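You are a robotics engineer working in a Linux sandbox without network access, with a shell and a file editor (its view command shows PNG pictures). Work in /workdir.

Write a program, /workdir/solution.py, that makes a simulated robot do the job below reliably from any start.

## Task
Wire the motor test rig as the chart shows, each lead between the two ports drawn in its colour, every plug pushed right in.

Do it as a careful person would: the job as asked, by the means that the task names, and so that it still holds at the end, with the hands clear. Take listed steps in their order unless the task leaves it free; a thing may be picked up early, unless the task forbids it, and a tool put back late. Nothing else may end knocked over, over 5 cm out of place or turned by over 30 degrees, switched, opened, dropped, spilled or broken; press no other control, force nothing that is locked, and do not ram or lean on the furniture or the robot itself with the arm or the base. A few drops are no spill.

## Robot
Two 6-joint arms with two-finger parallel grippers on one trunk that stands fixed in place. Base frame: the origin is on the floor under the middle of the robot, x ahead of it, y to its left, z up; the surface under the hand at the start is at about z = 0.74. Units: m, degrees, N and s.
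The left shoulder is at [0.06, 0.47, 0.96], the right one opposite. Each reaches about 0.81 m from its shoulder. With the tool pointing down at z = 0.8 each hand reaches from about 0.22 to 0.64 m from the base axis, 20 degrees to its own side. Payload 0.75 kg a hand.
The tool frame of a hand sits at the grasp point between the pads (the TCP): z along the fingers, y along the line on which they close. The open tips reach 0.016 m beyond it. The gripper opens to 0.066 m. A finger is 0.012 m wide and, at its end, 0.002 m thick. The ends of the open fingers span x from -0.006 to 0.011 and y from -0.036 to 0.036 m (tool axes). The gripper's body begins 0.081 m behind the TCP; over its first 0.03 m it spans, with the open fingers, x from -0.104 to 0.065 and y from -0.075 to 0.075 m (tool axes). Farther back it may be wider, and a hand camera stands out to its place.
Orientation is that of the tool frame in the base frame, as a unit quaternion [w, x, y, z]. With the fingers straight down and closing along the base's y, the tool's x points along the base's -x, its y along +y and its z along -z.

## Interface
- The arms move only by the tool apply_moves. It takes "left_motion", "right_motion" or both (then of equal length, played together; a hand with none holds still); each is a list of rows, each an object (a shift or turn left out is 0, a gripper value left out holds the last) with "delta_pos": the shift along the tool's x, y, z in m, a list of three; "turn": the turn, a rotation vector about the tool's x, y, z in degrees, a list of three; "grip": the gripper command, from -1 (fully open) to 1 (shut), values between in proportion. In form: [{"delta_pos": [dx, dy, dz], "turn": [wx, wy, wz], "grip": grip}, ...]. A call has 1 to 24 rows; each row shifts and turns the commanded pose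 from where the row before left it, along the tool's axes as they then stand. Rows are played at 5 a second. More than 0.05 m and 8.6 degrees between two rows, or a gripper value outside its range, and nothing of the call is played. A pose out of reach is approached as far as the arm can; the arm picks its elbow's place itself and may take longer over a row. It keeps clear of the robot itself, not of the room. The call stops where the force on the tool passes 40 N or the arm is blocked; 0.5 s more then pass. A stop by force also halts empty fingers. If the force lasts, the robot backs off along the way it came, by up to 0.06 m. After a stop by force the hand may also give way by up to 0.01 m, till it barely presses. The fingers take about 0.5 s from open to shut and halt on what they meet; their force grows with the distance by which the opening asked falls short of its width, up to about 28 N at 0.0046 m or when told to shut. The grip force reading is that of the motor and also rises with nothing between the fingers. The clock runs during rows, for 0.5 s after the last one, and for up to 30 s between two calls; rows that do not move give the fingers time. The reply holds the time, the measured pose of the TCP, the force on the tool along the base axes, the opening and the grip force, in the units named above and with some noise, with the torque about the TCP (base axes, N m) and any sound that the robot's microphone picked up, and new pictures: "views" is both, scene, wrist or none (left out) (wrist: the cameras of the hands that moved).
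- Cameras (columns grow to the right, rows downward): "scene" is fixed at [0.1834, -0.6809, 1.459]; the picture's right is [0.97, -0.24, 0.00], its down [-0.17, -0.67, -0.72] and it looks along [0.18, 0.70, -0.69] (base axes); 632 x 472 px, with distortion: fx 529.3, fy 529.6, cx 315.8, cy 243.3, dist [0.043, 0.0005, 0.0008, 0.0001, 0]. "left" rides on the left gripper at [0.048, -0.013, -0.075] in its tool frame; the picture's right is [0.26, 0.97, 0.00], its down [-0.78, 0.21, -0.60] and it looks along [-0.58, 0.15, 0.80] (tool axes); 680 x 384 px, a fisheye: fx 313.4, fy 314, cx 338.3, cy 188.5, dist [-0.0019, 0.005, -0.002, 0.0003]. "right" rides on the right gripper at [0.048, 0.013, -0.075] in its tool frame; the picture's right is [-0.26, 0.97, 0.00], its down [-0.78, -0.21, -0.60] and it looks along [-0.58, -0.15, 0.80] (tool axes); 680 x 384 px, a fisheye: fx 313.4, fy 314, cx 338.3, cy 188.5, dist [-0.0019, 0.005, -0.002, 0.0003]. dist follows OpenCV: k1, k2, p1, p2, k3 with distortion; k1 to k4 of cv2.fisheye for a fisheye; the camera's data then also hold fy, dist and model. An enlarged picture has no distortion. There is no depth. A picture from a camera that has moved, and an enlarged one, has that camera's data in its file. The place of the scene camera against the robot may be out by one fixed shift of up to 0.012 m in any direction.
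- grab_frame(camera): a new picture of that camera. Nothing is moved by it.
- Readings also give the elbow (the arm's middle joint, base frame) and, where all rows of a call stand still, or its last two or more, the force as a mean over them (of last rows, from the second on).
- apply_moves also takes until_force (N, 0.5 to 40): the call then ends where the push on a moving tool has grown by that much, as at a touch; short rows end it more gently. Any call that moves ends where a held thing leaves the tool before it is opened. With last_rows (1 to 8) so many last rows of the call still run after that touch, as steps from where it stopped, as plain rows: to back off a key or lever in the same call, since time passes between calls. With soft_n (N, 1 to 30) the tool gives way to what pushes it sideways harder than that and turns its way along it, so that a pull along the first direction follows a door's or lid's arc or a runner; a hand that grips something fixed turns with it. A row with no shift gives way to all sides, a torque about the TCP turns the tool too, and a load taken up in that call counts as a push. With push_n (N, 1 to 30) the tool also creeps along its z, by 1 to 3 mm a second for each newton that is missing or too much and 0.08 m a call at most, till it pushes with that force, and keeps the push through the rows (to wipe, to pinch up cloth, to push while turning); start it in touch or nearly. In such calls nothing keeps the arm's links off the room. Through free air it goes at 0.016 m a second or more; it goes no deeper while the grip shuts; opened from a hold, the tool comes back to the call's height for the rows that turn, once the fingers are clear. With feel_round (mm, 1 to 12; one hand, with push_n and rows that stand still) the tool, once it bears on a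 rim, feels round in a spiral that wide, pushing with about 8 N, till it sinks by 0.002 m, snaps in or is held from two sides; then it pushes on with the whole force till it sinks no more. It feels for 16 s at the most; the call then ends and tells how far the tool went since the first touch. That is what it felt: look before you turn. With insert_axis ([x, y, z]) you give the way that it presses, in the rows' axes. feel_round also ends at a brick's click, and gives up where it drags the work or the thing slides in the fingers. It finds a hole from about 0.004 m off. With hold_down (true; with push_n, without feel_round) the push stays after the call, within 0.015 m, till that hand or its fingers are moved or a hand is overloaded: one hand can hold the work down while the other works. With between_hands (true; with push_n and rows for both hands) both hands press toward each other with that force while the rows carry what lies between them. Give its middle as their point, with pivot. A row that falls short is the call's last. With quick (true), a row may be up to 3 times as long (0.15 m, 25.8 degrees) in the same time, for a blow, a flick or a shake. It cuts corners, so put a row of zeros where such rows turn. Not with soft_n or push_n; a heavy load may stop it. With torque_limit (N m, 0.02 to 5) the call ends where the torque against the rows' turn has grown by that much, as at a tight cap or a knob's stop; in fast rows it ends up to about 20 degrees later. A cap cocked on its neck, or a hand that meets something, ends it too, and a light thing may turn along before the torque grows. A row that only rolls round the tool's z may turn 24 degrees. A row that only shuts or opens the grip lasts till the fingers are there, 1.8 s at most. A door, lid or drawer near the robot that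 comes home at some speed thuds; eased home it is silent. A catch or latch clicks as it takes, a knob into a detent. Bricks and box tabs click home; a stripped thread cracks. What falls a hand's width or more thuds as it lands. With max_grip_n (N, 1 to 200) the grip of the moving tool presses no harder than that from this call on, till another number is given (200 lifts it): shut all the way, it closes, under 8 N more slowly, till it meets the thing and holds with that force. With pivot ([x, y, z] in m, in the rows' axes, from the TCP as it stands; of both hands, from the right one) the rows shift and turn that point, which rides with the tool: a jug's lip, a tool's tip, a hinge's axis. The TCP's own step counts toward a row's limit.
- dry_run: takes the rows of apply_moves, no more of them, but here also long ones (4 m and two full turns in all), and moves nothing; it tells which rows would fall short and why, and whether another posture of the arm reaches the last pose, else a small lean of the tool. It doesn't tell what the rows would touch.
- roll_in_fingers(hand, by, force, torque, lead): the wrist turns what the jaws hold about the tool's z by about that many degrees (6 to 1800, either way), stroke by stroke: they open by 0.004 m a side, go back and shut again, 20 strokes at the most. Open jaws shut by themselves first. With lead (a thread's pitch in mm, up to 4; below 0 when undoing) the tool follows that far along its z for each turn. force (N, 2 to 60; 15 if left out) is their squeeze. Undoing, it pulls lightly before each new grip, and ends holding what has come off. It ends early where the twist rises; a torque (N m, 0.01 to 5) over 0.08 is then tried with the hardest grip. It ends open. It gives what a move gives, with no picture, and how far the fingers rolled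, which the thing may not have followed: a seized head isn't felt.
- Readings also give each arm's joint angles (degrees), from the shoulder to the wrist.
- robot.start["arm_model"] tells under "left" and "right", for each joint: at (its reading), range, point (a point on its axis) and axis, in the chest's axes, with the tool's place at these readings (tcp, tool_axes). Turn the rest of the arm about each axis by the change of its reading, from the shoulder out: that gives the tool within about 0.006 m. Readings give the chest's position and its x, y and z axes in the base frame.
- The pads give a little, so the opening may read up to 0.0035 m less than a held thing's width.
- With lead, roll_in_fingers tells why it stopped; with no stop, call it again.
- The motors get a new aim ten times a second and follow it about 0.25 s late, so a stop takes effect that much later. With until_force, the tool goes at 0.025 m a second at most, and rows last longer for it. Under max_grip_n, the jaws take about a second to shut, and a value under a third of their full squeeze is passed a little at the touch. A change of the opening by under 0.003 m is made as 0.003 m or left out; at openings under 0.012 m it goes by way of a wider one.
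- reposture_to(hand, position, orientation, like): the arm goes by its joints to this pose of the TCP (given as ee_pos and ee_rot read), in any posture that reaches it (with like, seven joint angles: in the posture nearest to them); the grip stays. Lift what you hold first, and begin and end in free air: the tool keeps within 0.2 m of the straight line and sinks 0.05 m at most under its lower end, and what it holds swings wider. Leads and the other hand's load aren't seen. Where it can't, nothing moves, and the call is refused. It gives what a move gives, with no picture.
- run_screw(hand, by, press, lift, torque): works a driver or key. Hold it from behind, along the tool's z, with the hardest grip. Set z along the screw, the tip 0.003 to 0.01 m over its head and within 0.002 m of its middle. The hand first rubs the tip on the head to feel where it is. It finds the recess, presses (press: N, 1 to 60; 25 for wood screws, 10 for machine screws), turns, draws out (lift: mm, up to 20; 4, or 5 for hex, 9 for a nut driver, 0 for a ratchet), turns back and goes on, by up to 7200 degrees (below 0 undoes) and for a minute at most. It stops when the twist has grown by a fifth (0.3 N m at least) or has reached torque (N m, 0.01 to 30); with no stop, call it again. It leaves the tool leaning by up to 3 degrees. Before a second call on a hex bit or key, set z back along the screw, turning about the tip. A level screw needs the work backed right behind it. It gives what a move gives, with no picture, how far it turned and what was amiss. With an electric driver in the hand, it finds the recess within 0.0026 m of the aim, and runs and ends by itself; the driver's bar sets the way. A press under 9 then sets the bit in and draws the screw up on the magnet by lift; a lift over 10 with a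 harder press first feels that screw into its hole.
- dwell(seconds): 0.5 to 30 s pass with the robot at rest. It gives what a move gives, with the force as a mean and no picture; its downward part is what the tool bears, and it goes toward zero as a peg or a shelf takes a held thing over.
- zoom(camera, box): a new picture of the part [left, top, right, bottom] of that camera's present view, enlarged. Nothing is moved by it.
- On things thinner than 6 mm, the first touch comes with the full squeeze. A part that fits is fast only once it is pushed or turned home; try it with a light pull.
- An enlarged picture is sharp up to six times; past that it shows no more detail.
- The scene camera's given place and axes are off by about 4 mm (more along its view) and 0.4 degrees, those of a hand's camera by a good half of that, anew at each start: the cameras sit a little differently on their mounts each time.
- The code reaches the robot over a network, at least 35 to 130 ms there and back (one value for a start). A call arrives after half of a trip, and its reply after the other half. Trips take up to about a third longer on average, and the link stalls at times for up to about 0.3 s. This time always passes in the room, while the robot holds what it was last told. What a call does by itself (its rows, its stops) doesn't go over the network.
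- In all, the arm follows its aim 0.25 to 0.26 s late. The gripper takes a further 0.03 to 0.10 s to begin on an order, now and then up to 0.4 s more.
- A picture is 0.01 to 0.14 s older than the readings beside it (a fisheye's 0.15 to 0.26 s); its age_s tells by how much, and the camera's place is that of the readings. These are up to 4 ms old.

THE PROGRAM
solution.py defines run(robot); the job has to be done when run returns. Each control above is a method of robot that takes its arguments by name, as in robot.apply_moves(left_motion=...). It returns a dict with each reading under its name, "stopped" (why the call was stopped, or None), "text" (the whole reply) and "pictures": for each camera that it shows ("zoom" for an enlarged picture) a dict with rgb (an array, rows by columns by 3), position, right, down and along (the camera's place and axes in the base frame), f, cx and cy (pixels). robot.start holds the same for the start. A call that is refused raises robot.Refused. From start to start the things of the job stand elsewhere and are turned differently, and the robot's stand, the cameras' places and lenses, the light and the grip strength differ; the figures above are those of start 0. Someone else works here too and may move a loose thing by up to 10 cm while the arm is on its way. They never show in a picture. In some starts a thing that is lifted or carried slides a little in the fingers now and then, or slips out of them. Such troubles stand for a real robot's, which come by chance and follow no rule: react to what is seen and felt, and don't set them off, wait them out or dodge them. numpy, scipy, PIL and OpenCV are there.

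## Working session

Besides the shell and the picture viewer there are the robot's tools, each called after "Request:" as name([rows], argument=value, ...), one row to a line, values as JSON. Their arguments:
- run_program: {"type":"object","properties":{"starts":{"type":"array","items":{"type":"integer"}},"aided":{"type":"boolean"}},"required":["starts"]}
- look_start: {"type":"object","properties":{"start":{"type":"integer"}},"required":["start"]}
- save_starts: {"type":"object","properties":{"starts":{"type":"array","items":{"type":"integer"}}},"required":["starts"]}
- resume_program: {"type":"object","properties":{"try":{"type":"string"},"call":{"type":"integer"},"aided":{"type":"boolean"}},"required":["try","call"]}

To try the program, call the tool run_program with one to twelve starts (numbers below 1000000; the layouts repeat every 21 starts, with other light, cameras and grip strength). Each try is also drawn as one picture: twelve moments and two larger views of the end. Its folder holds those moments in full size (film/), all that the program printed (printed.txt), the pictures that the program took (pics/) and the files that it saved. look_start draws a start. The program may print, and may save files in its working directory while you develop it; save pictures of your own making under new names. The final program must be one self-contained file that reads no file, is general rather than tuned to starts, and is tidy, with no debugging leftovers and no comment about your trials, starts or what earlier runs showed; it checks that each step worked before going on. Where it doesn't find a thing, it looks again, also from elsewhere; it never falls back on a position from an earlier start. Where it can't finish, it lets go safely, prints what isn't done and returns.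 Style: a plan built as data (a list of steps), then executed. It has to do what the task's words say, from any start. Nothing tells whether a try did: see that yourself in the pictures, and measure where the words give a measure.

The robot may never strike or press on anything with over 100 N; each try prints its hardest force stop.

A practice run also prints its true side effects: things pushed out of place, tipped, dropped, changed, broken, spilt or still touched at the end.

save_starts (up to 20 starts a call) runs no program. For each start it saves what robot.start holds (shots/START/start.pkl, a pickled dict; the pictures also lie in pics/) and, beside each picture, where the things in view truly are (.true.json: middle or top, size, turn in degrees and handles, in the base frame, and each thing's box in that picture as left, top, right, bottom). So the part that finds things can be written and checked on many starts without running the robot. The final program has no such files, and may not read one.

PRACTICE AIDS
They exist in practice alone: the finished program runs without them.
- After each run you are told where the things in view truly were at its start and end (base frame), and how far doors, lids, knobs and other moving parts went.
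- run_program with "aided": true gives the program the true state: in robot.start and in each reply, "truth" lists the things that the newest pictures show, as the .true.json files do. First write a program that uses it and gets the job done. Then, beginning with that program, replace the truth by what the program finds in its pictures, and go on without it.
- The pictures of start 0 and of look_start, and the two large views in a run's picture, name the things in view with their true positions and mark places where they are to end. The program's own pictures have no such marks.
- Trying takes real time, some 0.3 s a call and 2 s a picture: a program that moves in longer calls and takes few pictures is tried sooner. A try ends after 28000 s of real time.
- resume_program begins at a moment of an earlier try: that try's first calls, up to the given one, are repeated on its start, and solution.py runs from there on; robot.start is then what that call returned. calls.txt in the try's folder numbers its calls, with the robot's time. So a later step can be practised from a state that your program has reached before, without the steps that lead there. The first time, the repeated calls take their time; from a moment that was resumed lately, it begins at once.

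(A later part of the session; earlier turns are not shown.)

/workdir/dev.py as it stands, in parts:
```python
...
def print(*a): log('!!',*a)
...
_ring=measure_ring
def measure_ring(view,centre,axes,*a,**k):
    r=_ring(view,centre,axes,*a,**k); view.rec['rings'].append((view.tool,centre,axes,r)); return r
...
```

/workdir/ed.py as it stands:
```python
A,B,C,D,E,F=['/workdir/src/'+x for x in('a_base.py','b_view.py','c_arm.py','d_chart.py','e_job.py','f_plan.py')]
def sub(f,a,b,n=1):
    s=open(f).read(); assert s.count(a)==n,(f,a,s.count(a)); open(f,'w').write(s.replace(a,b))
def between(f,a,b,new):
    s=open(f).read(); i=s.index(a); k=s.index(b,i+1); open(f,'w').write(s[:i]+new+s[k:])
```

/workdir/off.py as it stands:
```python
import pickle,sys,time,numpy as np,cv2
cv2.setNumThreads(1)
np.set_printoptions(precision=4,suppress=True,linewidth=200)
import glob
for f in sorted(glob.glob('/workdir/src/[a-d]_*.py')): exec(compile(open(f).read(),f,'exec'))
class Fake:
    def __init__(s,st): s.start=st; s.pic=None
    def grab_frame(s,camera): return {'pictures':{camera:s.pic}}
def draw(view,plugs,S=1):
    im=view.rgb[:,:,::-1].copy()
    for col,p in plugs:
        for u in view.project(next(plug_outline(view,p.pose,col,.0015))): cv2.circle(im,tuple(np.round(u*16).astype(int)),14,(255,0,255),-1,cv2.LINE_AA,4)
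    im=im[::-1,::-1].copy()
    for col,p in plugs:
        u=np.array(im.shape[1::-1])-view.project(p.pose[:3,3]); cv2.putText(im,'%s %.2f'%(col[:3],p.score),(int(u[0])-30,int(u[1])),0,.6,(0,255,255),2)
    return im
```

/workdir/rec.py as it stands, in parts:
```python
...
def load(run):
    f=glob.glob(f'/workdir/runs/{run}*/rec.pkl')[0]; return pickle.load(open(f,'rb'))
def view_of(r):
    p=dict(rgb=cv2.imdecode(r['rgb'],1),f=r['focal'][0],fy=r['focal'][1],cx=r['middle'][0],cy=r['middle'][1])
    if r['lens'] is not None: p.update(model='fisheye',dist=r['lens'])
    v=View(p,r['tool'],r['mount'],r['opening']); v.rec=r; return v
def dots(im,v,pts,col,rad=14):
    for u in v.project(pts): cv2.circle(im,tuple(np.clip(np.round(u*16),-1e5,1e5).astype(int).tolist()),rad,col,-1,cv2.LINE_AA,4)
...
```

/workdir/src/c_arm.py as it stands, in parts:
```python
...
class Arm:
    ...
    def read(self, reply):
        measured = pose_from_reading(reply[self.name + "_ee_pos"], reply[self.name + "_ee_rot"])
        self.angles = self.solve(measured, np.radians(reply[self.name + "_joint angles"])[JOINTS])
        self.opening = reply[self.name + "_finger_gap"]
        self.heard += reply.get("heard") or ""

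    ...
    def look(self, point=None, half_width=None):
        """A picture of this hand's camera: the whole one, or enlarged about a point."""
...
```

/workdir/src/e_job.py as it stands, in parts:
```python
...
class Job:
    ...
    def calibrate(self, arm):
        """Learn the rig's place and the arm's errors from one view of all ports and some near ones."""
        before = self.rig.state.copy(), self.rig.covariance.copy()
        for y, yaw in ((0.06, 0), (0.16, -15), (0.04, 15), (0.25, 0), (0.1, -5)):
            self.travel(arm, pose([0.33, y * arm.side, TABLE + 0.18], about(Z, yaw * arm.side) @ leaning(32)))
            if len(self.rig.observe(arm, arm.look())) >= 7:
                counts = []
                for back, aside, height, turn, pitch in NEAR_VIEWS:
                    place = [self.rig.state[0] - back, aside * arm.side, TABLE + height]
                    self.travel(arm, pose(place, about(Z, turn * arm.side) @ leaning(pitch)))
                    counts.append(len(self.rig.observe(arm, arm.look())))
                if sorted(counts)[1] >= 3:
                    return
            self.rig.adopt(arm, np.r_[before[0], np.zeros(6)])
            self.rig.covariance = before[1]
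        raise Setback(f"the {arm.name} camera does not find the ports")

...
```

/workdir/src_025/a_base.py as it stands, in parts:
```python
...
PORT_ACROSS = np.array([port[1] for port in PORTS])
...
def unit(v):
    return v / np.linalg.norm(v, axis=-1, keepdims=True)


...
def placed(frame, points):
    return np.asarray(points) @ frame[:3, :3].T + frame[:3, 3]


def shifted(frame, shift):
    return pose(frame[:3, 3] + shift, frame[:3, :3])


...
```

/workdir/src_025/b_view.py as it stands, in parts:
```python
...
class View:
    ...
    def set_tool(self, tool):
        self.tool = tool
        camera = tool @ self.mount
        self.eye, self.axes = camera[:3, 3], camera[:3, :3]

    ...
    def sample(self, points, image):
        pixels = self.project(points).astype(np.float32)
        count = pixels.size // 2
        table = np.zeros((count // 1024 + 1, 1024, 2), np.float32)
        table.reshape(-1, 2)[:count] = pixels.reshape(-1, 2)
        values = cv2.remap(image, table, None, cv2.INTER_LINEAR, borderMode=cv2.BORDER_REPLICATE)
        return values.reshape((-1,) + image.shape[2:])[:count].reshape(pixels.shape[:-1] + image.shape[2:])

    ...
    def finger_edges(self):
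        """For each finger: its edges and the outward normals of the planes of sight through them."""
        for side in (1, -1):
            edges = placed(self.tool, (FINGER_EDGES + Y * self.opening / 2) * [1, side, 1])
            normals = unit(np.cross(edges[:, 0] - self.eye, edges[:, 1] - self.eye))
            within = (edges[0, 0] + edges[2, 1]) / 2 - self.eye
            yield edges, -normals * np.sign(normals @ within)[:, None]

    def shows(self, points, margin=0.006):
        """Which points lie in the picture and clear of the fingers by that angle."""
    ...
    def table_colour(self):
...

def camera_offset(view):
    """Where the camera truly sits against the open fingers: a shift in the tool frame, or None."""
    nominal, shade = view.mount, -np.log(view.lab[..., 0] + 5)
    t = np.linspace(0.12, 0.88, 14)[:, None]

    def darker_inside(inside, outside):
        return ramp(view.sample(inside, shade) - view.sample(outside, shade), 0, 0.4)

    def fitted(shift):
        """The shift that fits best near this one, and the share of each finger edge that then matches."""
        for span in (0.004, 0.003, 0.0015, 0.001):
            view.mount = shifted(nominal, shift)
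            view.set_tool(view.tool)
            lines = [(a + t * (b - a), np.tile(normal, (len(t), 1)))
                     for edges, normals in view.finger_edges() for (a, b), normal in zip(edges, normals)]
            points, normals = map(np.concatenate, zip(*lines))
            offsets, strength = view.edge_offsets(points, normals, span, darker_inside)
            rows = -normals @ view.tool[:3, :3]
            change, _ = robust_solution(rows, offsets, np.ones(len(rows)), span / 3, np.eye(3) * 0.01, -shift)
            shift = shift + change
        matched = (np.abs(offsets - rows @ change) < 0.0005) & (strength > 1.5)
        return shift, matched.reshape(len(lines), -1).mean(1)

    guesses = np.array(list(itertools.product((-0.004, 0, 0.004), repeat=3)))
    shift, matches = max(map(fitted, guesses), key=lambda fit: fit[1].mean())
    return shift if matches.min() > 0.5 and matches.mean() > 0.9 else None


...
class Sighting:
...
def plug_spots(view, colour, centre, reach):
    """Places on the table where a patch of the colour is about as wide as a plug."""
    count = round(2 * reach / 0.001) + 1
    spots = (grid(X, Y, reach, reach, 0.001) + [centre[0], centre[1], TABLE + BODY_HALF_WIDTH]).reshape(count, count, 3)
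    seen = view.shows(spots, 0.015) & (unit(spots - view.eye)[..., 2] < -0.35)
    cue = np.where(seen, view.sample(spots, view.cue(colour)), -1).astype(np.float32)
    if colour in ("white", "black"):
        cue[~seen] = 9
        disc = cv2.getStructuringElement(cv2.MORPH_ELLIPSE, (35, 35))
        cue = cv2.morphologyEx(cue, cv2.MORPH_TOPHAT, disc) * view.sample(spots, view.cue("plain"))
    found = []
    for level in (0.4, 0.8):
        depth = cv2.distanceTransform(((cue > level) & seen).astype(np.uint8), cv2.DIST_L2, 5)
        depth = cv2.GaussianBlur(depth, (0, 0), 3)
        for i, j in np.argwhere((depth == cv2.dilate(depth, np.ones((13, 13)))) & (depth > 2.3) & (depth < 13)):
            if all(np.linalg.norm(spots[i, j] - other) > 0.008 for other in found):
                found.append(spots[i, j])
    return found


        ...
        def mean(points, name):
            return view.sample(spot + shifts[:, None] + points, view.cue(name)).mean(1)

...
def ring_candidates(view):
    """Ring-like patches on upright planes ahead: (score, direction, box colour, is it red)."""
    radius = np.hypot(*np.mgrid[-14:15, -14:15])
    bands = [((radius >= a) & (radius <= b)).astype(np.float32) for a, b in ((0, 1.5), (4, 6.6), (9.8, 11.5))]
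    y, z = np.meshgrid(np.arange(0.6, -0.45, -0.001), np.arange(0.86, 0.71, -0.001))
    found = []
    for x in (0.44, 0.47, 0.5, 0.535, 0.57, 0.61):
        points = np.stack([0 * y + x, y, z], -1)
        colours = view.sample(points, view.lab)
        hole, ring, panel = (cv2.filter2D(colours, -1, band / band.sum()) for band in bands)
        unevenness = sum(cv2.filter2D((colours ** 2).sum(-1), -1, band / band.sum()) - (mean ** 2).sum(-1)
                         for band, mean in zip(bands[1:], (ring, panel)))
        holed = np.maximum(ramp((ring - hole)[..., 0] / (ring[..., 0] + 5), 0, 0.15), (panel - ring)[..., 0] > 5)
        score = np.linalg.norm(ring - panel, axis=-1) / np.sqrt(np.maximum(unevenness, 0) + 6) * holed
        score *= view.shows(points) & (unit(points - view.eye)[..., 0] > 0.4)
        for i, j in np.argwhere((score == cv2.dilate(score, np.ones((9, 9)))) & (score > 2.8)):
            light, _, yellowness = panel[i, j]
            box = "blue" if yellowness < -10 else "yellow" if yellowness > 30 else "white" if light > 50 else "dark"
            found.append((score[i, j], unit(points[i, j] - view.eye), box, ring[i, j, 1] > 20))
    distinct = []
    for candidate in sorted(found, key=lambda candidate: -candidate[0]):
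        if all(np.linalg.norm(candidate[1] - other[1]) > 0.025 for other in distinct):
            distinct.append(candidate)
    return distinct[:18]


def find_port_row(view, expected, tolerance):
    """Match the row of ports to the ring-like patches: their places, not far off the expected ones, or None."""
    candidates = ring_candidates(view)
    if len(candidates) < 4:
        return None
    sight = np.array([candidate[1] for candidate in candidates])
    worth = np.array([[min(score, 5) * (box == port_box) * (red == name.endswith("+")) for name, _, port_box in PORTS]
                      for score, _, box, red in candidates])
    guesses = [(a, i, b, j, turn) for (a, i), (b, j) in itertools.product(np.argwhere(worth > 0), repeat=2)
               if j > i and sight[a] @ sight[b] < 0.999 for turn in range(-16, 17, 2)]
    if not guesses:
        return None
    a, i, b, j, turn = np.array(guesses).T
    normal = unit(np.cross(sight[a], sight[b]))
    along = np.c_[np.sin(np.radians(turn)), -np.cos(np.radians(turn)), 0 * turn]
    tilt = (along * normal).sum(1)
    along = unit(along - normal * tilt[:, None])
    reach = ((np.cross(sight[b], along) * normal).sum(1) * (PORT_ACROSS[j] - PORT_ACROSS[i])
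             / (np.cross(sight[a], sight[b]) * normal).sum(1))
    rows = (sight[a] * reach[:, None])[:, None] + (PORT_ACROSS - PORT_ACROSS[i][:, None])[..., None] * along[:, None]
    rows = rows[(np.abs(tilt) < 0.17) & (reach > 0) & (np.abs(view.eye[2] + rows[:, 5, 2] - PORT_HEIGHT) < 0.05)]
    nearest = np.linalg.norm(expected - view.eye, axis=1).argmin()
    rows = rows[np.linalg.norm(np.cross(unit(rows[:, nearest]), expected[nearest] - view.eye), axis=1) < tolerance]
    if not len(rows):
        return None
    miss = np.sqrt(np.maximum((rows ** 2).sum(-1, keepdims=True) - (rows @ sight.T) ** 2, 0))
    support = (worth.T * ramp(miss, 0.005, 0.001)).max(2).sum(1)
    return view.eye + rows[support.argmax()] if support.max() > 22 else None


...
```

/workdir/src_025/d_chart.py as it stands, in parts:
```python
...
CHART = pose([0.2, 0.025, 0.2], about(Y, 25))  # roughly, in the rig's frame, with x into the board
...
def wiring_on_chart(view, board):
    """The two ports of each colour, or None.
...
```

```bash
cd /workdir; cat > mkcal.py <<'EOF'
from rec import *
out=[]
for f in sorted(glob.glob('runs/*/rec.pkl')):
    try: st,R,M=pickle.load(open(f,'rb'))
    except Exception as e: print(f,e); continue
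    for arm in('left','right'):
        rs=[r for r in R[:25] if r['by']=='calibrate' and r['arm']==arm and 'rig' in r]
        for k,r in enumerate(rs[:5]): out.append((f.split('/')[1],arm,k,{a:r[a] for a in('rgb','focal','middle','lens','mount','opening','tool','rig','seen')}))
pickle.dump(out,open('cal.pkl','wb')); print(len(out))
EOF
python3 mkcal.py; cat > t7.py <<'EOF'
from rec import *
D=pickle.load(open('cal.pkl','rb'))
rows=[]
t=np.linspace(0,6.28,24,endpoint=False); circ=np.c_[0*t,np.cos(t),np.sin(t)]
print(np.bincount([len(r['seen']) for n,a,k,r in D if k==0]))
print([np.bincount([len(r['seen']) for n,a,k,r in D if k==j]) for j in (1,2,3,4)])
for n,a,k,r in D:
    if k: continue
    v=view_of(r); tc=v.table_colour()
    bal=cv2.cvtColor(np.clip(v.smooth/tc.astype(np.float32)*160/255,0,1),cv2.COLOR_RGB2Lab)
    for i in r['seen']:
        c=placed(r['rig'],[0,-PORT_ACROSS[i],.045])
        rows.append((i,*v.sample(c+circ*.0106,v.lab).mean(0),*v.sample(c+circ*.0106,bal).mean(0),v.sample(c+circ*.0053,v.lab).mean(0)[1],v.sample(c+circ*.0053,bal).mean(0)[1],*tc))
A=np.array(rows)
np.set_printoptions(precision=0)
for g in([0],[1],[2],[3],[4,5,6,7,8],[9,10,11]):
    a=A[np.isin(A[:,0],g)]; print(g,len(a)); print(' min',a.min(0)[1:]); print(' max',a.max(0)[1:])
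EOF
python3 t7.py
```

```text
900
[ 4  0  0  0  0  5 22 31 39 34 34  8  7]
[array([24,  0,  4, 15, 52, 25, 19, 33,  8,  4]), array([ 6,  0,  9, 50, 27, 16,  9, 36,  8, 19,  4]), array([ 2,  0,  0, 12, 23, 29, 20, 58, 33,  7]), array([ 1,  0,  3, 12, 13, 14, 60, 50, 11])]
[0] 27
 min [ 39.   1.   6.  34.   1.   4.  17.  14. 156. 151. 150.]
 max [ 85.   8.  19.  69.   4.   8.  44.  34. 257. 257. 257.]
[1] 50
 min [ 39.  -3.   2.  31.  -1.   3.  -2.  -1. 141. 133. 118.]
 max [ 85.   4.  18.  70.   1.   7.   7.   5. 239. 225. 207.]
[2] 136
 min [ 37.  -5.  32.  33.  -2.  27.  -6.  -2. 131. 132. 118.]
 max [ 83.  11.  73.  68.   5.  59.   4.   1. 257. 257. 257.]
[3] 151
 min [ 17.   2. -21.  15.   3. -22.  19.  18. 131. 132. 118.]
 max [ 38.  11.  -4.  30.  10.  -8.  48.  43. 257. 257. 257.]
[4, 5, 6, 7, 8] 729
 min [ 20.  -2. -25.  17.  -0. -23.  -5.  -2. 131. 132. 118.]
 max [ 40.   4.  -4.  31.   4.  -6.   2.   1. 257. 257. 257.]
[9, 10, 11] 411
 min [ 14.  -2.  -3.  13.  -1.  -3.  -4.  -1. 131. 132. 118.]
 max [ 32.   2.   6.  24.   1.   2.   3.   1. 257. 257. 257.]
```

```bash
cd /workdir; cat src/d_chart.py; cat > t8.py <<'EOF'
from rec import *
D=pickle.load(open('cal.pkl','rb'))
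rows=[]
for n,a,k,r in D:
    if k: continue
    v=view_of(r); tc=v.table_colour()
    g=cv2.cvtColor(v.rgb,cv2.COLOR_RGB2GRAY).astype(np.float32)
    s=np.percentile(np.abs(cv2.GaussianBlur(g,(0,0),.7)-cv2.GaussianBlur(g,(0,0),1.4)),99.5)/np.percentile(np.abs(cv2.GaussianBlur(g,(0,0),2)-cv2.GaussianBlur(g,(0,0),4)),99.5)
    rows.append((n[4:],a[0],round(tc[0]/tc[2],2),round(tc[1]/np.sqrt(tc[0]*tc[2]),2),round(tc.mean()),round(float(s),2),len(r['seen'])))
rows=list({r[:2]:r for r in rows}.values())
for j in (2,3,4,5):
    s=sorted(rows,key=lambda r:r[j]); print(j,[(r[0][5:]+r[1],float(r[j]),r[6]) for r in s[:6]+s[len(s)//2:len(s)//2+1]+s[-6:]])
print([r for r in rows if '87' in r[0]])
EOF
python3 t8.py
```

```text
# ---------------------------------------------------------------- the chart

CHART = pose([0.2, 0.025, 0.2], about(Y, 25))  # roughly, in the rig's frame, with x into the board
INKS = {"red": (0.9, 0.33, 0.3), "black": (0.27, 0.27, 0.28), "white": (0.92, 0.92, 0.92),
        "yellow": (0.97, 0.83, 0.3), "green": (0.3, 0.62, 0.38), "blue": (0.33, 0.47, 0.78)}


def wiring_on_chart(view, board):
    """The two ports of each colour, or None.

    The chart has a row of dots, one for each port from left to right, and from each a
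    line in its lead's colour runs down. The board is sampled at a millimetre a pixel.
    """
    width, height = 521, 301
    points = placed(board, grid(-Y, -Z, (width - 1) / 2000, (height - 1) / 2000, 0.001)).reshape(height, width, 3)
    flat = view.sample(points, view.smooth)
    paper = cv2.blur(cv2.dilate(flat, np.ones((21, 21))), (21, 21))
    ink = flat / (paper + 1)
    light = cv2.GaussianBlur(ink.max(-1), (0, 0), 1.2)
    around = np.minimum.reduce([np.roll(light, 9, 1), np.roll(light, -9, 1), np.roll(light, 7, 0)])
    dots = cv2.GaussianBlur(around - light, (0, 0), 1.2)
    below = cv2.blur(np.roll(ink, -12, 0), (3, 5))
    names = np.linalg.norm(below[:, :, None] - np.array(list(INKS.values())), axis=-1).argmin(-1)
    columns, votes = np.arange(width), Counter()
    for level, slope in itertools.product(range(30, height - 30), np.arange(-0.1, 0.101, 0.005)):
        rows = (level + slope * (columns - width // 2)).round().astype(int)
        profile = dots[rows, columns]
        peaks = np.flatnonzero((profile > 0.2) & (profile == cv2.dilate(profile, np.ones((21, 1))).ravel()))
        lines = names[rows[peaks], peaks]
        if (np.bincount(lines, minlength=len(INKS)) == 2).all():
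            votes[tuple(lines)] += 1
    if not votes or max(votes.values()) < max(4, 0.8 * sum(votes.values())):
        return None
    lines = np.array(max(votes, key=votes.get))
    return {colour: tuple(np.flatnonzero(lines == i).tolist()) for i, colour in enumerate(INKS)}

2 [('80r', 0.8700000047683716, 6), ('47r', 0.9200000166893005, 7), ('8l', 0.9399999976158142, 9), ('84l', 0.9599999785423279, 10), ('46l', 0.9700000286102295, 8), ('67l', 0.9700000286102295, 7), ('71r', 1.0800000429153442, 10), ('61r', 1.2000000476837158, 0), ('72l', 1.2000000476837158, 10), ('66r', 1.2200000286102295, 8), ('75r', 1.2200000286102295, 10), ('87l', 1.2200000286102295, 0), ('79r', 1.2899999618530273, 0)]
3 [('47l', 0.9800000190734863, 8), ('86l', 0.9800000190734863, 5), ('88l', 0.9800000190734863, 7), ('95r', 0.9800000190734863, 7), ('1r', 0.9900000095367432, 8), ('18r', 0.9900000095367432, 6), ('74l', 1.0099999904632568, 9), ('56r', 1.0399999618530273, 10), ('61r', 1.0399999618530273, 0), ('79l', 1.0399999618530273, 6), ('80r', 1.0399999618530273, 6), ('85l', 1.0399999618530273, 5), ('61l', 1.0499999523162842, 9)]
4 [('14r', 130.0, 10), ('86r', 136.0, 7), ('63r', 137.0, 7), ('0r', 138.0, 8), ('42r', 138.0, 8), ('96r', 139.0, 10), ('46l', 182.0, 8), ('58l', 223.0, 7), ('70l', 229.0, 8), ('81l', 229.0, 7), ('37l', 230.0, 7), ('68l', 241.0, 8), ('59l', 257.0, 9)]
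5 [('55r', 0.55, 10), ('86r', 0.55, 7), ('85r', 0.56, 7), ('19l', 0.57, 9), ('87l', 0.57, 0), ('42l', 0.58, 10), ('85l', 0.77, 5), ('84r', 0.93, 8), ('33r', 0.95, 10), ('76l', 0.95, 10), ('0r', 0.97, 8), ('77r', 0.97, 10), ('56r', 0.98, 10)]
[('start87', 'l', np.float32(1.22), np.float32(1.02), 197, 0.57, 0), ('start87', 'r', np.float32(1.12), np.float32(1.02), 180, 0.78, 7)]
```

```bash
cd /workdir; cat > e25.py <<'EOF'
from ed import *
sub(B,"""    found = []
    for x in (0.44,""","""    balanced = np.clip(0.63 * view.smooth / view.table_colour(), 0, 1).astype(np.float32)
    lab, found = cv2.cvtColor(balanced, cv2.COLOR_RGB2Lab), []
    for x in (0.44,""")
sub(B,"colours = view.sample(points, view.lab)\n        hole","colours = view.sample(points, lab)\n        hole")
sub(B,"""box = "blue" if yellowness < -10 else "yellow" if yellowness > 30 else "white" if light > 50 else "dark\"""","""box = "blue" if yellowness < -4.5 else "yellow" if yellowness > 18 else "white" if light > 28 else "dark\"""")
sub(B,"ring[i, j, 1] > 20","ring[i, j, 1] > 10")
sub(B,"(score > 2.8)","(score > 2.5)")
between(B,"    return view.eye + rows[support.argmax()] if","def measure_ring(",'''    best = rows[support.argmax()]
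    rivals = support[np.linalg.norm(np.cross(unit(rows), best), axis=-1).max(1) > 0.015]
    DBG.append((support.max(), rivals.max(initial=0)))
    return view.eye + best if support.max() > max(16, rivals.max(initial=0) + 2) else None


''')
EOF
python3 e25.py; cat > t9.py <<'EOF'
from rec import *
import off
DBG=off.DBG=[]
D=pickle.load(open('cal.pkl','rb')); rng=np.random.default_rng(int(sys.argv[2]))
seen=set(); res=[]
for n,a,k,r in D:
    if k and not('87' in n and a=='left') or (n[4:],a,k) in seen: continue
    seen.add((n[4:],a,k)); v=view_of(r)
    if int(sys.argv[1]):
        im=cv2.GaussianBlur(v.rgb.astype(np.float32),(0,0),.8); c=np.exp(rng.normal(0,.08)); im=im*np.array([c,1,1/c])*np.exp(rng.normal(0,.15))+rng.normal(0,2.5,im.shape)
        r=dict(r,rgb=cv2.imencode('.png',np.clip(im,0,255).astype(np.uint8))[1]); v=view_of(r)
    true=placed(r['rig'],np.c_[0*PORT_ACROSS,-PORT_ACROSS,0*PORT_ACROSS+.045])
    t=time.time(); DBG.clear(); p=find_port_row(v,true,.6); t=time.time()-t
    cnt=-1; err=np.nan
    if p is not None:
        err=np.median(np.linalg.norm(np.cross(unit(p-v.eye),true-v.eye),axis=1))
        cnt=sum(measure_ring(v,q,r['rig'][:3,:3],.004) is not None for q in p if v.shows(q,-.03))
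    res.append(cnt)
    if cnt<6 or err>.005 or DBG[0][0]-DBG[0][1]<6: print(n,a,k,np.round(DBG,1),round(err*1000,1),cnt,len(r['seen']),round(t,1),flush=True)
print(np.bincount(np.array(res)+1))
EOF
(python3 t9.py 0 0 > o1 2>&1 & python3 t9.py 1 0 > o2 2>&1; wait); cat o1; echo; cat o2
```

```text
009_start3 left 0 [[39.  35.1]] 0.5 8 8 0.9
015_start5 left 0 [[37.2 33.4]] 0.4 8 8 1.0
016_start1 left 0 [[33.1 27.7]] 0.5 6 6 1.0
016_start7 left 0 [[37.9 32.4]] 0.2 8 8 1.0
016_start8 left 0 [[29.1 26.8]] 0.7 9 9 0.9
016_start9 left 0 [[39.6 35.4]] 0.3 10 10 0.9
018_start37 left 0 [[33.4 27.6]] 0.5 7 7 0.9
019_start43 left 0 [[34.  28.1]] 0.3 5 5 0.8
019_start44 left 0 [[27.7 22.1]] 0.4 6 5 1.0
019_start45 left 0 [[39.9 35. ]] 0.3 8 8 0.9
019_start47 left 0 [[35.4 30.6]] 0.3 8 8 0.9
019_start49 left 0 [[35.9 31. ]] 0.5 8 8 0.9
019_start51 left 0 [[36.5 32.1]] 0.4 9 9 0.9
020_start53 left 0 [[34.6 28.8]] 0.7 7 7 0.9
020_start60 left 0 [[29.6 24.2]] 0.5 6 6 0.9
020_start61 right 0 [[29.6 28.1]] nan -1 0 0.9
021_start64 left 0 [[34.2 27. ]] 0.4 5 5 0.9
021_start66 left 0 [[34.9 30.5]] 0.4 8 8 0.9
021_start68 left 0 [[32.4 29.3]] 0.4 8 8 1.0
021_start70 left 0 [[38.7 34.4]] 0.3 8 8 1.0
025_start72 left 0 [[40.  35.5]] 0.5 10 10 0.9
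025_start79 right 0 [[39.  26.7]] 80.5 9 0 0.9
026_start85 left 0 [[34.2 30.2]] 1.2 5 5 1.0
026_start87 left 0 [[34.3 31.1]] 26.9 8 0 0.9
026_start87 left 1 [[30.6 26.3]] 29.3 7 0 0.9
026_start87 left 2 [[33.8 26.9]] 25.0 9 0 0.8
026_start87 left 3 [[23.3 19. ]] 27.3 8 0 0.8
026_start87 left 4 [[33.1 26.8]] 27.0 9 0 0.8
[ 1  0  0  0  0  0  3 14 31 31 24 25  7 10]

009_start3 left 0 [[33.1 29.6]] 0.5 8 8 0.9
012_start4 left 0 [[24.5 21.1]] 0.8 10 11 0.9
015_start5 left 0 [[34.5 30.8]] 0.4 8 8 0.9
015_start6 left 0 [[25.  20.9]] 0.2 8 8 0.9
016_start1 left 0 [[31.9 27. ]] 0.5 6 6 1.0
016_start7 left 0 [[34.  29.5]] 0.5 8 8 1.0
016_start8 left 0 [[26.3 24.2]] 0.7 8 9 0.9
016_start9 left 0 [[35.5 31.7]] 0.3 10 10 0.9
019_start43 left 0 [[32.1 25.8]] 0.3 5 5 0.9
019_start44 left 0 [[25.5 19.9]] 0.4 6 5 0.9
019_start45 left 0 [[37.3 33.4]] 0.3 8 8 1.0
019_start47 left 0 [[32.2 27.8]] 0.3 7 8 0.9
019_start48 left 0 [[28.8 22.9]] 0.5 6 6 0.9
019_start49 left 0 [[30.7 26.4]] 0.5 8 8 0.9
019_start51 left 0 [[32.7 28.8]] 0.4 9 9 0.9
020_start53 left 0 [[29.9 25.7]] 0.7 7 7 0.9
020_start58 left 0 [[25.7 21.9]] 0.3 6 7 1.0
020_start60 left 0 [[23.8 20.6]] 0.3 6 6 0.8
020_start61 right 0 [[25.3 24.1]] nan -1 0 0.9
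021_start64 left 0 [[31.2 25.1]] 0.4 5 5 0.9
021_start66 left 0 [[33.2 28.9]] 0.4 8 8 0.9
021_start67 left 0 [[26.8 20.8]] 0.5 7 7 1.0
021_start68 left 0 [[28.2 25.5]] 0.4 8 8 0.9
021_start70 left 0 [[35.5 32.1]] 0.3 8 8 1.0
025_start72 left 0 [[37.  32.7]] 0.5 10 10 1.0
025_start74 right 0 [[28.2 22.6]] 0.4 7 7 0.9
025_start79 right 0 [[35.7 24.5]] 80.5 9 0 1.0
026_start85 left 0 [[31.1 27.6]] 1.2 5 5 0.9
026_start85 right 0 [[23.1 17.5]] 0.6 7 7 0.9
026_start86 left 0 [[20.8 16.6]] 0.3 6 5 0.8
026_start87 left 0 [[30.9 28. ]] 26.8 7 0 0.8
026_start87 left 1 [[28.5 24.1]] 29.3 6 0 0.8
026_start87 left 2 [[26.8 20.2]] 25.0 9 0 0.9
026_start87 left 3 [[22.  17.9]] 27.3 6 0 0.9
026_start87 left 4 [[26.6 21.4]] 26.9 9 0 0.9
026_start95 left 0 [[35.9 30.8]] 0.7 7 7 1.0
[ 1  0  0  0  0  0  3 17 32 30 25 21  7 10]
```

```bash
cd /workdir; python3 - <<'EOF'
from ed import *
sub(B,"    DBG.append((support.max(), rivals.max(initial=0)))\n","")
sub(E,"arm.look())) >= 7:","arm.look())) >= 5:")
EOF
cat > t10.py <<'EOF'
from rec import *
from collections import Counter
C=Counter(); out=[]
for f in sorted(glob.glob('runs/02[0-9]*/rec.pkl')):
    st,R,M=pickle.load(open(f,'rb'))
    for arm in('left','right'):
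        n=sum(r['by']=='find_camera' and r['arm']==arm for r in R); C['cam',n]+=1
        if n>1: print(f,arm,n)
        C['cal',sum(r['by']=='calibrate' and r['arm']==arm for r in R)]+=1
    C['chart',sum(r['by']=='read_chart' for r in R)]+=1
    out+=[(f.split('/')[1],{k:v for k,v in r.items() if k not in('fits','rings')},[q['rig'] for q in R[:30] if 'rig' in q][-1]) for r in R if r['by'] in('find_camera','read_chart')]
print(sorted(C.items())); pickle.dump(out,open('cam.pkl','wb'))
EOF
python3 t10.py; cat > t11.py <<'EOF'
from rec import *
D=pickle.load(open('cam.pkl','rb')); rng=np.random.default_rng(1); ok=[]
for n,r,rig in D:
    if r['by']!=sys.argv[1]: continue
    v=view_of(r)
    im=cv2.GaussianBlur(v.rgb.astype(np.float32),(0,0),1.3); c=np.exp(rng.normal(0,.08)); k=np.exp(rng.normal(0,.2)); im=im*np.array([c,1,1/c])*k+rng.normal(0,3,im.shape)
    r2=dict(r,rgb=cv2.imencode('.png',np.clip(im,0,255).astype(np.uint8))[1]); v2=view_of(r2)
    if r['by']=='read_chart':
        a,b=[wiring_on_chart(x,rig@CHART) for x in(v,v2)]
        ok.append(a==b and a is not None)
        if not ok[-1]: print(n,a is None,b,round(c,2),round(k,2),v2.table_colour())
    else:
        a,b=[camera_offset(x) for x in(v,v2)]
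        ok.append(a is not None and b is not None and np.abs(a-b).max()<.001)
        if not ok[-1]: print(n,r['arm'],a,b,round(c,2),round(k,2))
print(np.mean(ok),len(ok))
EOF
(python3 t11.py read_chart > o1 2>&1 & python3 t11.py find_camera > o2 2>&1; wait); cat o1; echo; cat o2
```

```text
runs/025_start74/rec.pkl right 5
[(('cal', 5), 82), (('cal', 6), 2), (('cal', 7), 19), (('cal', 15), 1), (('cam', 1), 103), (('cam', 5), 1), (('chart', 0), 1), (('chart', 1), 51)]
021_start70 False None 1.01 1.65 [160. 160. 160.]
026_start97 False None 1.06 1.6 [160. 160. 160.]
0.9607843137254902 51

020_start57 left None None 1.01 1.07
025_start74 right None [-0.0028 -0.0018 -0.0019] 1.12 1.01
025_start74 right None None 0.98 1.0
025_start74 right [-0.0027 -0.0018 -0.0023] None 0.99 1.02
025_start74 right None None 0.95 0.69
025_start74 right None None 1.07 1.29
0.9444444444444444 108
```

```bash
cd /workdir; cat > t12.py <<'EOF'
from rec import *
import off,re
src=open('src/b_view.py').read(); i=src.index('def camera_offset'); j=src.index('# ------',i)
exec(src[i:j].replace("return shift if matches.min() > 0.5 and matches.mean() > 0.9 else None","return shift,matches"))
D=pickle.load(open('cam.pkl','rb')); ims=[]; Q=[]
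for n,r,rig in D:
    if r['by']!='find_camera': continue
    v=view_of(r); s,m=camera_offset(v); Q.append(m.mean())
    if m.mean()<.95:
        print(n,r['arm'],(s*1000).round(1),m.round(2),m.mean().round(2))
        v=view_of(r); v.mount=shifted(v.mount,s); v.set_tool(v.tool); im=((v.rgb[:,:,::-1]/255.)**.6*255).astype(np.uint8)
        for e,_ in v.finger_edges():
            for a,b in e: dots(im,v,a+np.linspace(0,1,10)[:,None]*(b-a),(0,0,255),25)
        ims.append(cv2.resize(im[::-1,::-1],None,fx=.5,fy=.5,interpolation=cv2.INTER_AREA))
G(ims[:12],4,'v/a.png'); print(np.sort(Q).round(2))
EOF
python3 t12.py
```

```text
020_start57 left [ 0.4 -0.3 -3.5] [1. 1. 1. 1. 1. 0.] 0.83
025_start74 right [-2.7 -1.8 -1.9] [1.   1.   0.14 0.86 1.   1.  ] 0.83
025_start74 right [-2.7 -1.8 -2. ] [1.   1.   0.07 1.   1.   1.  ] 0.85
025_start74 right [-2.7 -1.8 -1.9] [1.   1.   0.07 1.   1.   1.  ] 0.85
025_start74 right [-2.7 -1.8 -2. ] [1.   1.   0.07 1.   1.   1.  ] 0.85
[0.83 0.83 0.85 0.85 0.85 0.95 0.96 0.96 0.96 0.96 0.96 0.96 0.96 0.96 0.96 0.98 0.98 0.98 0.98 0.98 0.98 0.98 0.98 0.98 0.98 0.99 0.99 0.99 0.99 0.99 0.99 0.99 0.99 0.99 0.99 0.99 0.99 0.99 0.99
 0.99 0.99 0.99 0.99 0.99 0.99 1.   1.   1.   1.   1.   1.   1.   1.   1.   1.   1.   1.   1.   1.   1.   1.   1.   1.   1.   1.   1.   1.   1.   1.   1.   1.   1.   1.   1.   1.   1.   1.   1.
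 1.   1.   1.   1.   1.   1.   1.   1.   1.   1.   1.   1.   1.   1.   1.   1.   1.   1.   1.   1.   1.   1.   1.   1.   1.   1.   1.   1.   1.   1.  ]
```

View /workdir/v/a.png

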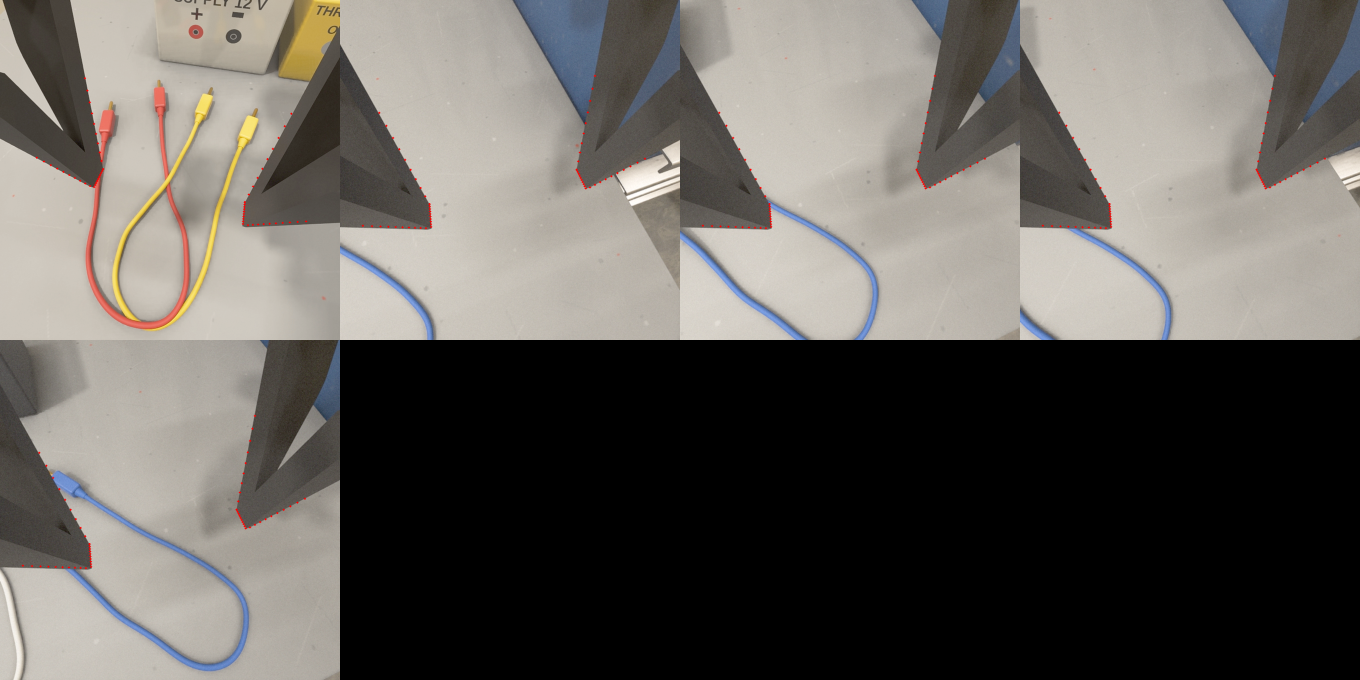

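```bash
cd /workdir; python3 - <<'EOF'
from ed import *
sub(B,"return shift if matches.min() > 0.5 and matches.mean() > 0.9 else None","return shift if np.sort(matches)[1] > 0.6 and matches.mean() > 0.78 else None")
EOF
./build.sh dev.py; sed -n 148,323p src/b_view.py
```

```text
1944 solution.py


def pin_size(colour):
    """Length and radius of the pin; the signal lead has a smaller one."""
    return (0.014, 0.00175) if colour == "white" else (0.016, 0.002)


def pin_tip(colour):
    return X * (BODY_HALF_LENGTH + pin_size(colour)[0])


def plug_solids(eye, plug, colour, step):
    """Silhouettes of the body, pin, sleeve and start of the cord."""
    length, radius = pin_size(colour)
    half = np.array([BODY_HALF_LENGTH, BODY_HALF_WIDTH, BODY_HALF_WIDTH]) - BODY_ROUNDING
    turn = np.linspace(0, 2 * np.pi, 12, endpoint=False)
    circle, rear = np.c_[0 * turn, np.cos(turn), np.sin(turn)], -X * BODY_HALF_LENGTH
    solids = (
        (np.array(list(itertools.product((-1, 1), repeat=3))) * half, BODY_ROUNDING),
        (np.array([-rear, -rear + X * (length - radius)]), radius),
        (np.r_[rear + 0.0043 * circle, rear - X * SLEEVE_LENGTH + 0.0027 * circle], 0.0),
        (np.array([rear, rear - X * 0.025]), 0.0022),
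    )
    return [outline(eye, placed(plug, corners), rounding, step) for corners, rounding in solids]


def clear_of(eye, solids, points, margin):
    clear = np.ones(points.shape[:-1], bool)
    for _, normals in solids:
        clear &= ((points - eye) @ normals.T).max(-1) > margin
    return clear


def plug_outline(view, plug, colour, step=0.0008):
    """The visible outline of a plug: points, normals and the part (0 body, 1 pin, 2 sleeve)."""
    solids = plug_solids(view.eye, plug, colour, step)
    parts = []
    for i, (points, normals) in enumerate(solids[:3]):
        kept = clear_of(view.eye, solids[:i] + solids[i + 1:], points, 0.0005) & view.shows(points)
        parts.append((points[kept], normals[kept], np.full(kept.sum(), i)))
    return map(np.concatenate, zip(*parts))


def fit_plug(view, colour, guess, spread, spans=(0.0025, 0.002, 0.0015, 0.001, 0.0007)):
    """Fit the plug's outline to the edges in the picture.

    `spread` is how far it may be from the guess, along and about its own axes. The score is
    the share of the outline that has an edge.
    """
    own_axes = np.kron(np.eye(2), guess[:3, :3])
    pixel = view.pixel_size(guess[:3, 3])
    prior = own_axes @ np.diag((max(0.0004, 2 * pixel) / np.array(spread)) ** 2) @ own_axes.T
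    plug = guess
    for span in spans:
        span = max(span, 2.5 * pixel)
        points, normals, part = plug_outline(view, plug, colour)
        if len(points) < 25:
            return Sighting(plug, 0.0)

        def contrast(inside, outside):
            body, pin = (view.sample(inside, view.cue(name)) - view.sample(outside, view.cue(name))
                         for name in (colour, "brass"))
            if colour in ("white", "black"):
                body = 2 * np.maximum(body, -0.25 * body)
            return ramp(np.where(part[:, None] == 1, pin, body), -0.1, 0.5)

        offsets, strength = view.edge_offsets(points, normals, span, contrast)
        weights = ramp(strength, 0.5, 4) * np.where(part == 2, 0.4, 1)
        rows = np.c_[normals, np.cross(points - plug[:3, 3], normals)]
        step, _ = robust_solution(rows, offsets, weights, span / 3, prior, difference(guess, plug))
        plug = nudged(plug, step)
    matched = (np.abs(offsets - rows @ step) < max(0.0003, pixel)) & (strength > 1.5)
    return Sighting(plug, matched.mean())


def plug_spots(view, colour, centre, reach):
    """Places on the table where a patch of the colour is about as wide as a plug."""
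    count = round(2 * reach / 0.001) + 1
    spots = (grid(X, Y, reach, reach, 0.001) + [centre[0], centre[1], TABLE + BODY_HALF_WIDTH]).reshape(count, count, 3)
    seen = view.shows(spots, 0.015) & (unit(spots - view.eye)[..., 2] < -0.35)
    cue = np.where(seen, view.sample(spots, view.cue(colour)), -1).astype(np.float32)
    if colour in ("white", "black"):
        cue[~seen] = 9
        disc = cv2.getStructuringElement(cv2.MORPH_ELLIPSE, (35, 35))
        cue = cv2.morphologyEx(cue, cv2.MORPH_TOPHAT, disc) * view.sample(spots, view.cue("plain"))
    found = []
    for level in (0.4, 0.8):
        depth = cv2.distanceTransform(((cue > level) & seen).astype(np.uint8), cv2.DIST_L2, 5)
        depth = cv2.GaussianBlur(depth, (0, 0), 3)
        for i, j in np.argwhere((depth == cv2.dilate(depth, np.ones((13, 13)))) & (depth > 2.3) & (depth < 13)):
            if all(np.linalg.norm(spots[i, j] - other) > 0.008 for other in found):
                found.append(spots[i, j])
    return found


def match_plug(view, colour, spot, headings, shifts):
    """The best of these headings and shifts for a plug that lies flat near the spot."""
    sight = spot - view.eye
    smear = sight * [1, 1, 0] / abs(sight[2]) * (BODY_HALF_WIDTH - 0.001)
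    along, across = np.array([-0.009, -0.003, 0.003, 0.009]), np.array([-0.0048, 0.0048])
    sides = [(np.c_[along, 0 * along + s * BODY_HALF_WIDTH], s * Y) for s in (1, -1)]
    sides += [(np.c_[0 * across + s * BODY_HALF_LENGTH, across], s * X) for s in (1, -1)]
    best = Sighting(None, -1.0)
    for heading in headings:
        axes = about(Z, heading)

        def mean(points, name):
            return view.sample(spot + shifts[:, None] + points, view.cue(name)).mean(1)

        def on_axis(*positions):
            return np.outer(positions, axes[:, 0])

        steps = []
        for edge, normal in sides:
            normal = axes @ normal
            edge = edge @ axes[:, :2].T + smear * np.sign(smear @ normal)
            steps.append(np.clip(mean(edge - 0.0025 * normal, colour) - mean(edge + 0.0025 * normal, colour), -1, 1))
        fill = mean(on_axis(-0.01, -0.005, 0, 0.005, 0.01), "plain" if colour in ("white", "black") else colour)
        pin = mean(on_axis(0.021, 0.024, 0.026), "brass") - mean(on_axis(0.034, 0.038), "brass")
        cord = np.clip(mean(on_axis(-0.022, -0.028, -0.034), colour) - mean(on_axis(0.034, 0.038), colour), -1, 1)
        scores = fill * (0.4 * np.mean(steps, 0) + 0.2 * np.minimum(*steps[:2]) + 0.25 * pin + 0.15 * cord)
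        if scores.max() > best.score:
            best = Sighting(pose(spot + shifts[scores.argmax()], axes), scores.max())
    return best


def heading_of(frame):
    return np.degrees(np.arctan2(frame[1, 0], frame[0, 0]))


LYING_SPREAD = (0.005, 0.005, 0.003, 0.12, 0.08, 0.2)


def fit_lying_plug(view, colour, flat):
    """Fit a plug that lies at about that pose, on the table or tilted on a cord."""
    best = fit_plug(view, colour, flat, LYING_SPREAD)
    if 0.3 < best.score < 0.72:
        raised = shifted(flat, (view.eye - flat[:3, 3]) * 0.003 / (view.eye[2] - flat[2, 3]))
        tilts = about(Y, 0), about(Y, 13), about(Y, -13), about(X, 25), about(X, -25)
        slid = [flat @ pose(X * along) for along in (0.006, -0.006)]
        for guess in slid + [raised @ pose(axes=tilt) for tilt in tilts]:
            other = fit_plug(view, colour, guess, LYING_SPREAD)
            if other.score - 0.05 > best.score:
                best = Sighting(other.pose, other.score - 0.05)
    return best


def find_plugs(view, colour, spots, expected=()):
    """The plugs of that colour at these spots or as expected, best first. The outline tells which end is the pin."""
    guesses, found, distinct = list(expected), [], []
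    for spot in spots:
        first = match_plug(view, colour, spot, range(0, 360, 15), grid(X, Y, 0.008, 0.008, 0.002))
        for turn in (0, 180) if first.score > 0.25 else ():
            headings = heading_of(first.pose) + turn + np.arange(-9, 10, 3)
            guesses.append(match_plug(view, colour, first.pose[:3, 3], headings, grid(X, Y, 0.002, 0.002, 0.001)))
    for guess in guesses:
        fitted = fit_lying_plug(view, colour, guess.pose)
        found.append(Sighting(fitted.pose, 0.7 * fitted.score + 0.3 * guess.score))
    for plug in sorted(found, key=lambda plug: -plug.score):
        if all(distance(plug.pose, other.pose) > 0.011 for other in distinct):
            distinct.append(plug)
    return distinct


def overlaid_share(view, colour, plug):
    """The share of a plug's top that is hidden by the cord of another lead."""
    top = placed(plug, grid(X, Y, 0.012, 0.003, 0.001) + 0.005 * Z)
    top = top[view.shows(top, 0.01)]
    if colour in ("white", "black"):
        dark = view.sample(top, view.cue("black"))
        foreign = (view.sample(top, view.cue("plain")) < 0.2) | (dark > 1.6 if colour == "white" else dark < 0.3)
    else:
        foreign = view.sample(top, view.cue(colour)) < 0.3
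    return foreign.sum() / max(len(top), 40)
```

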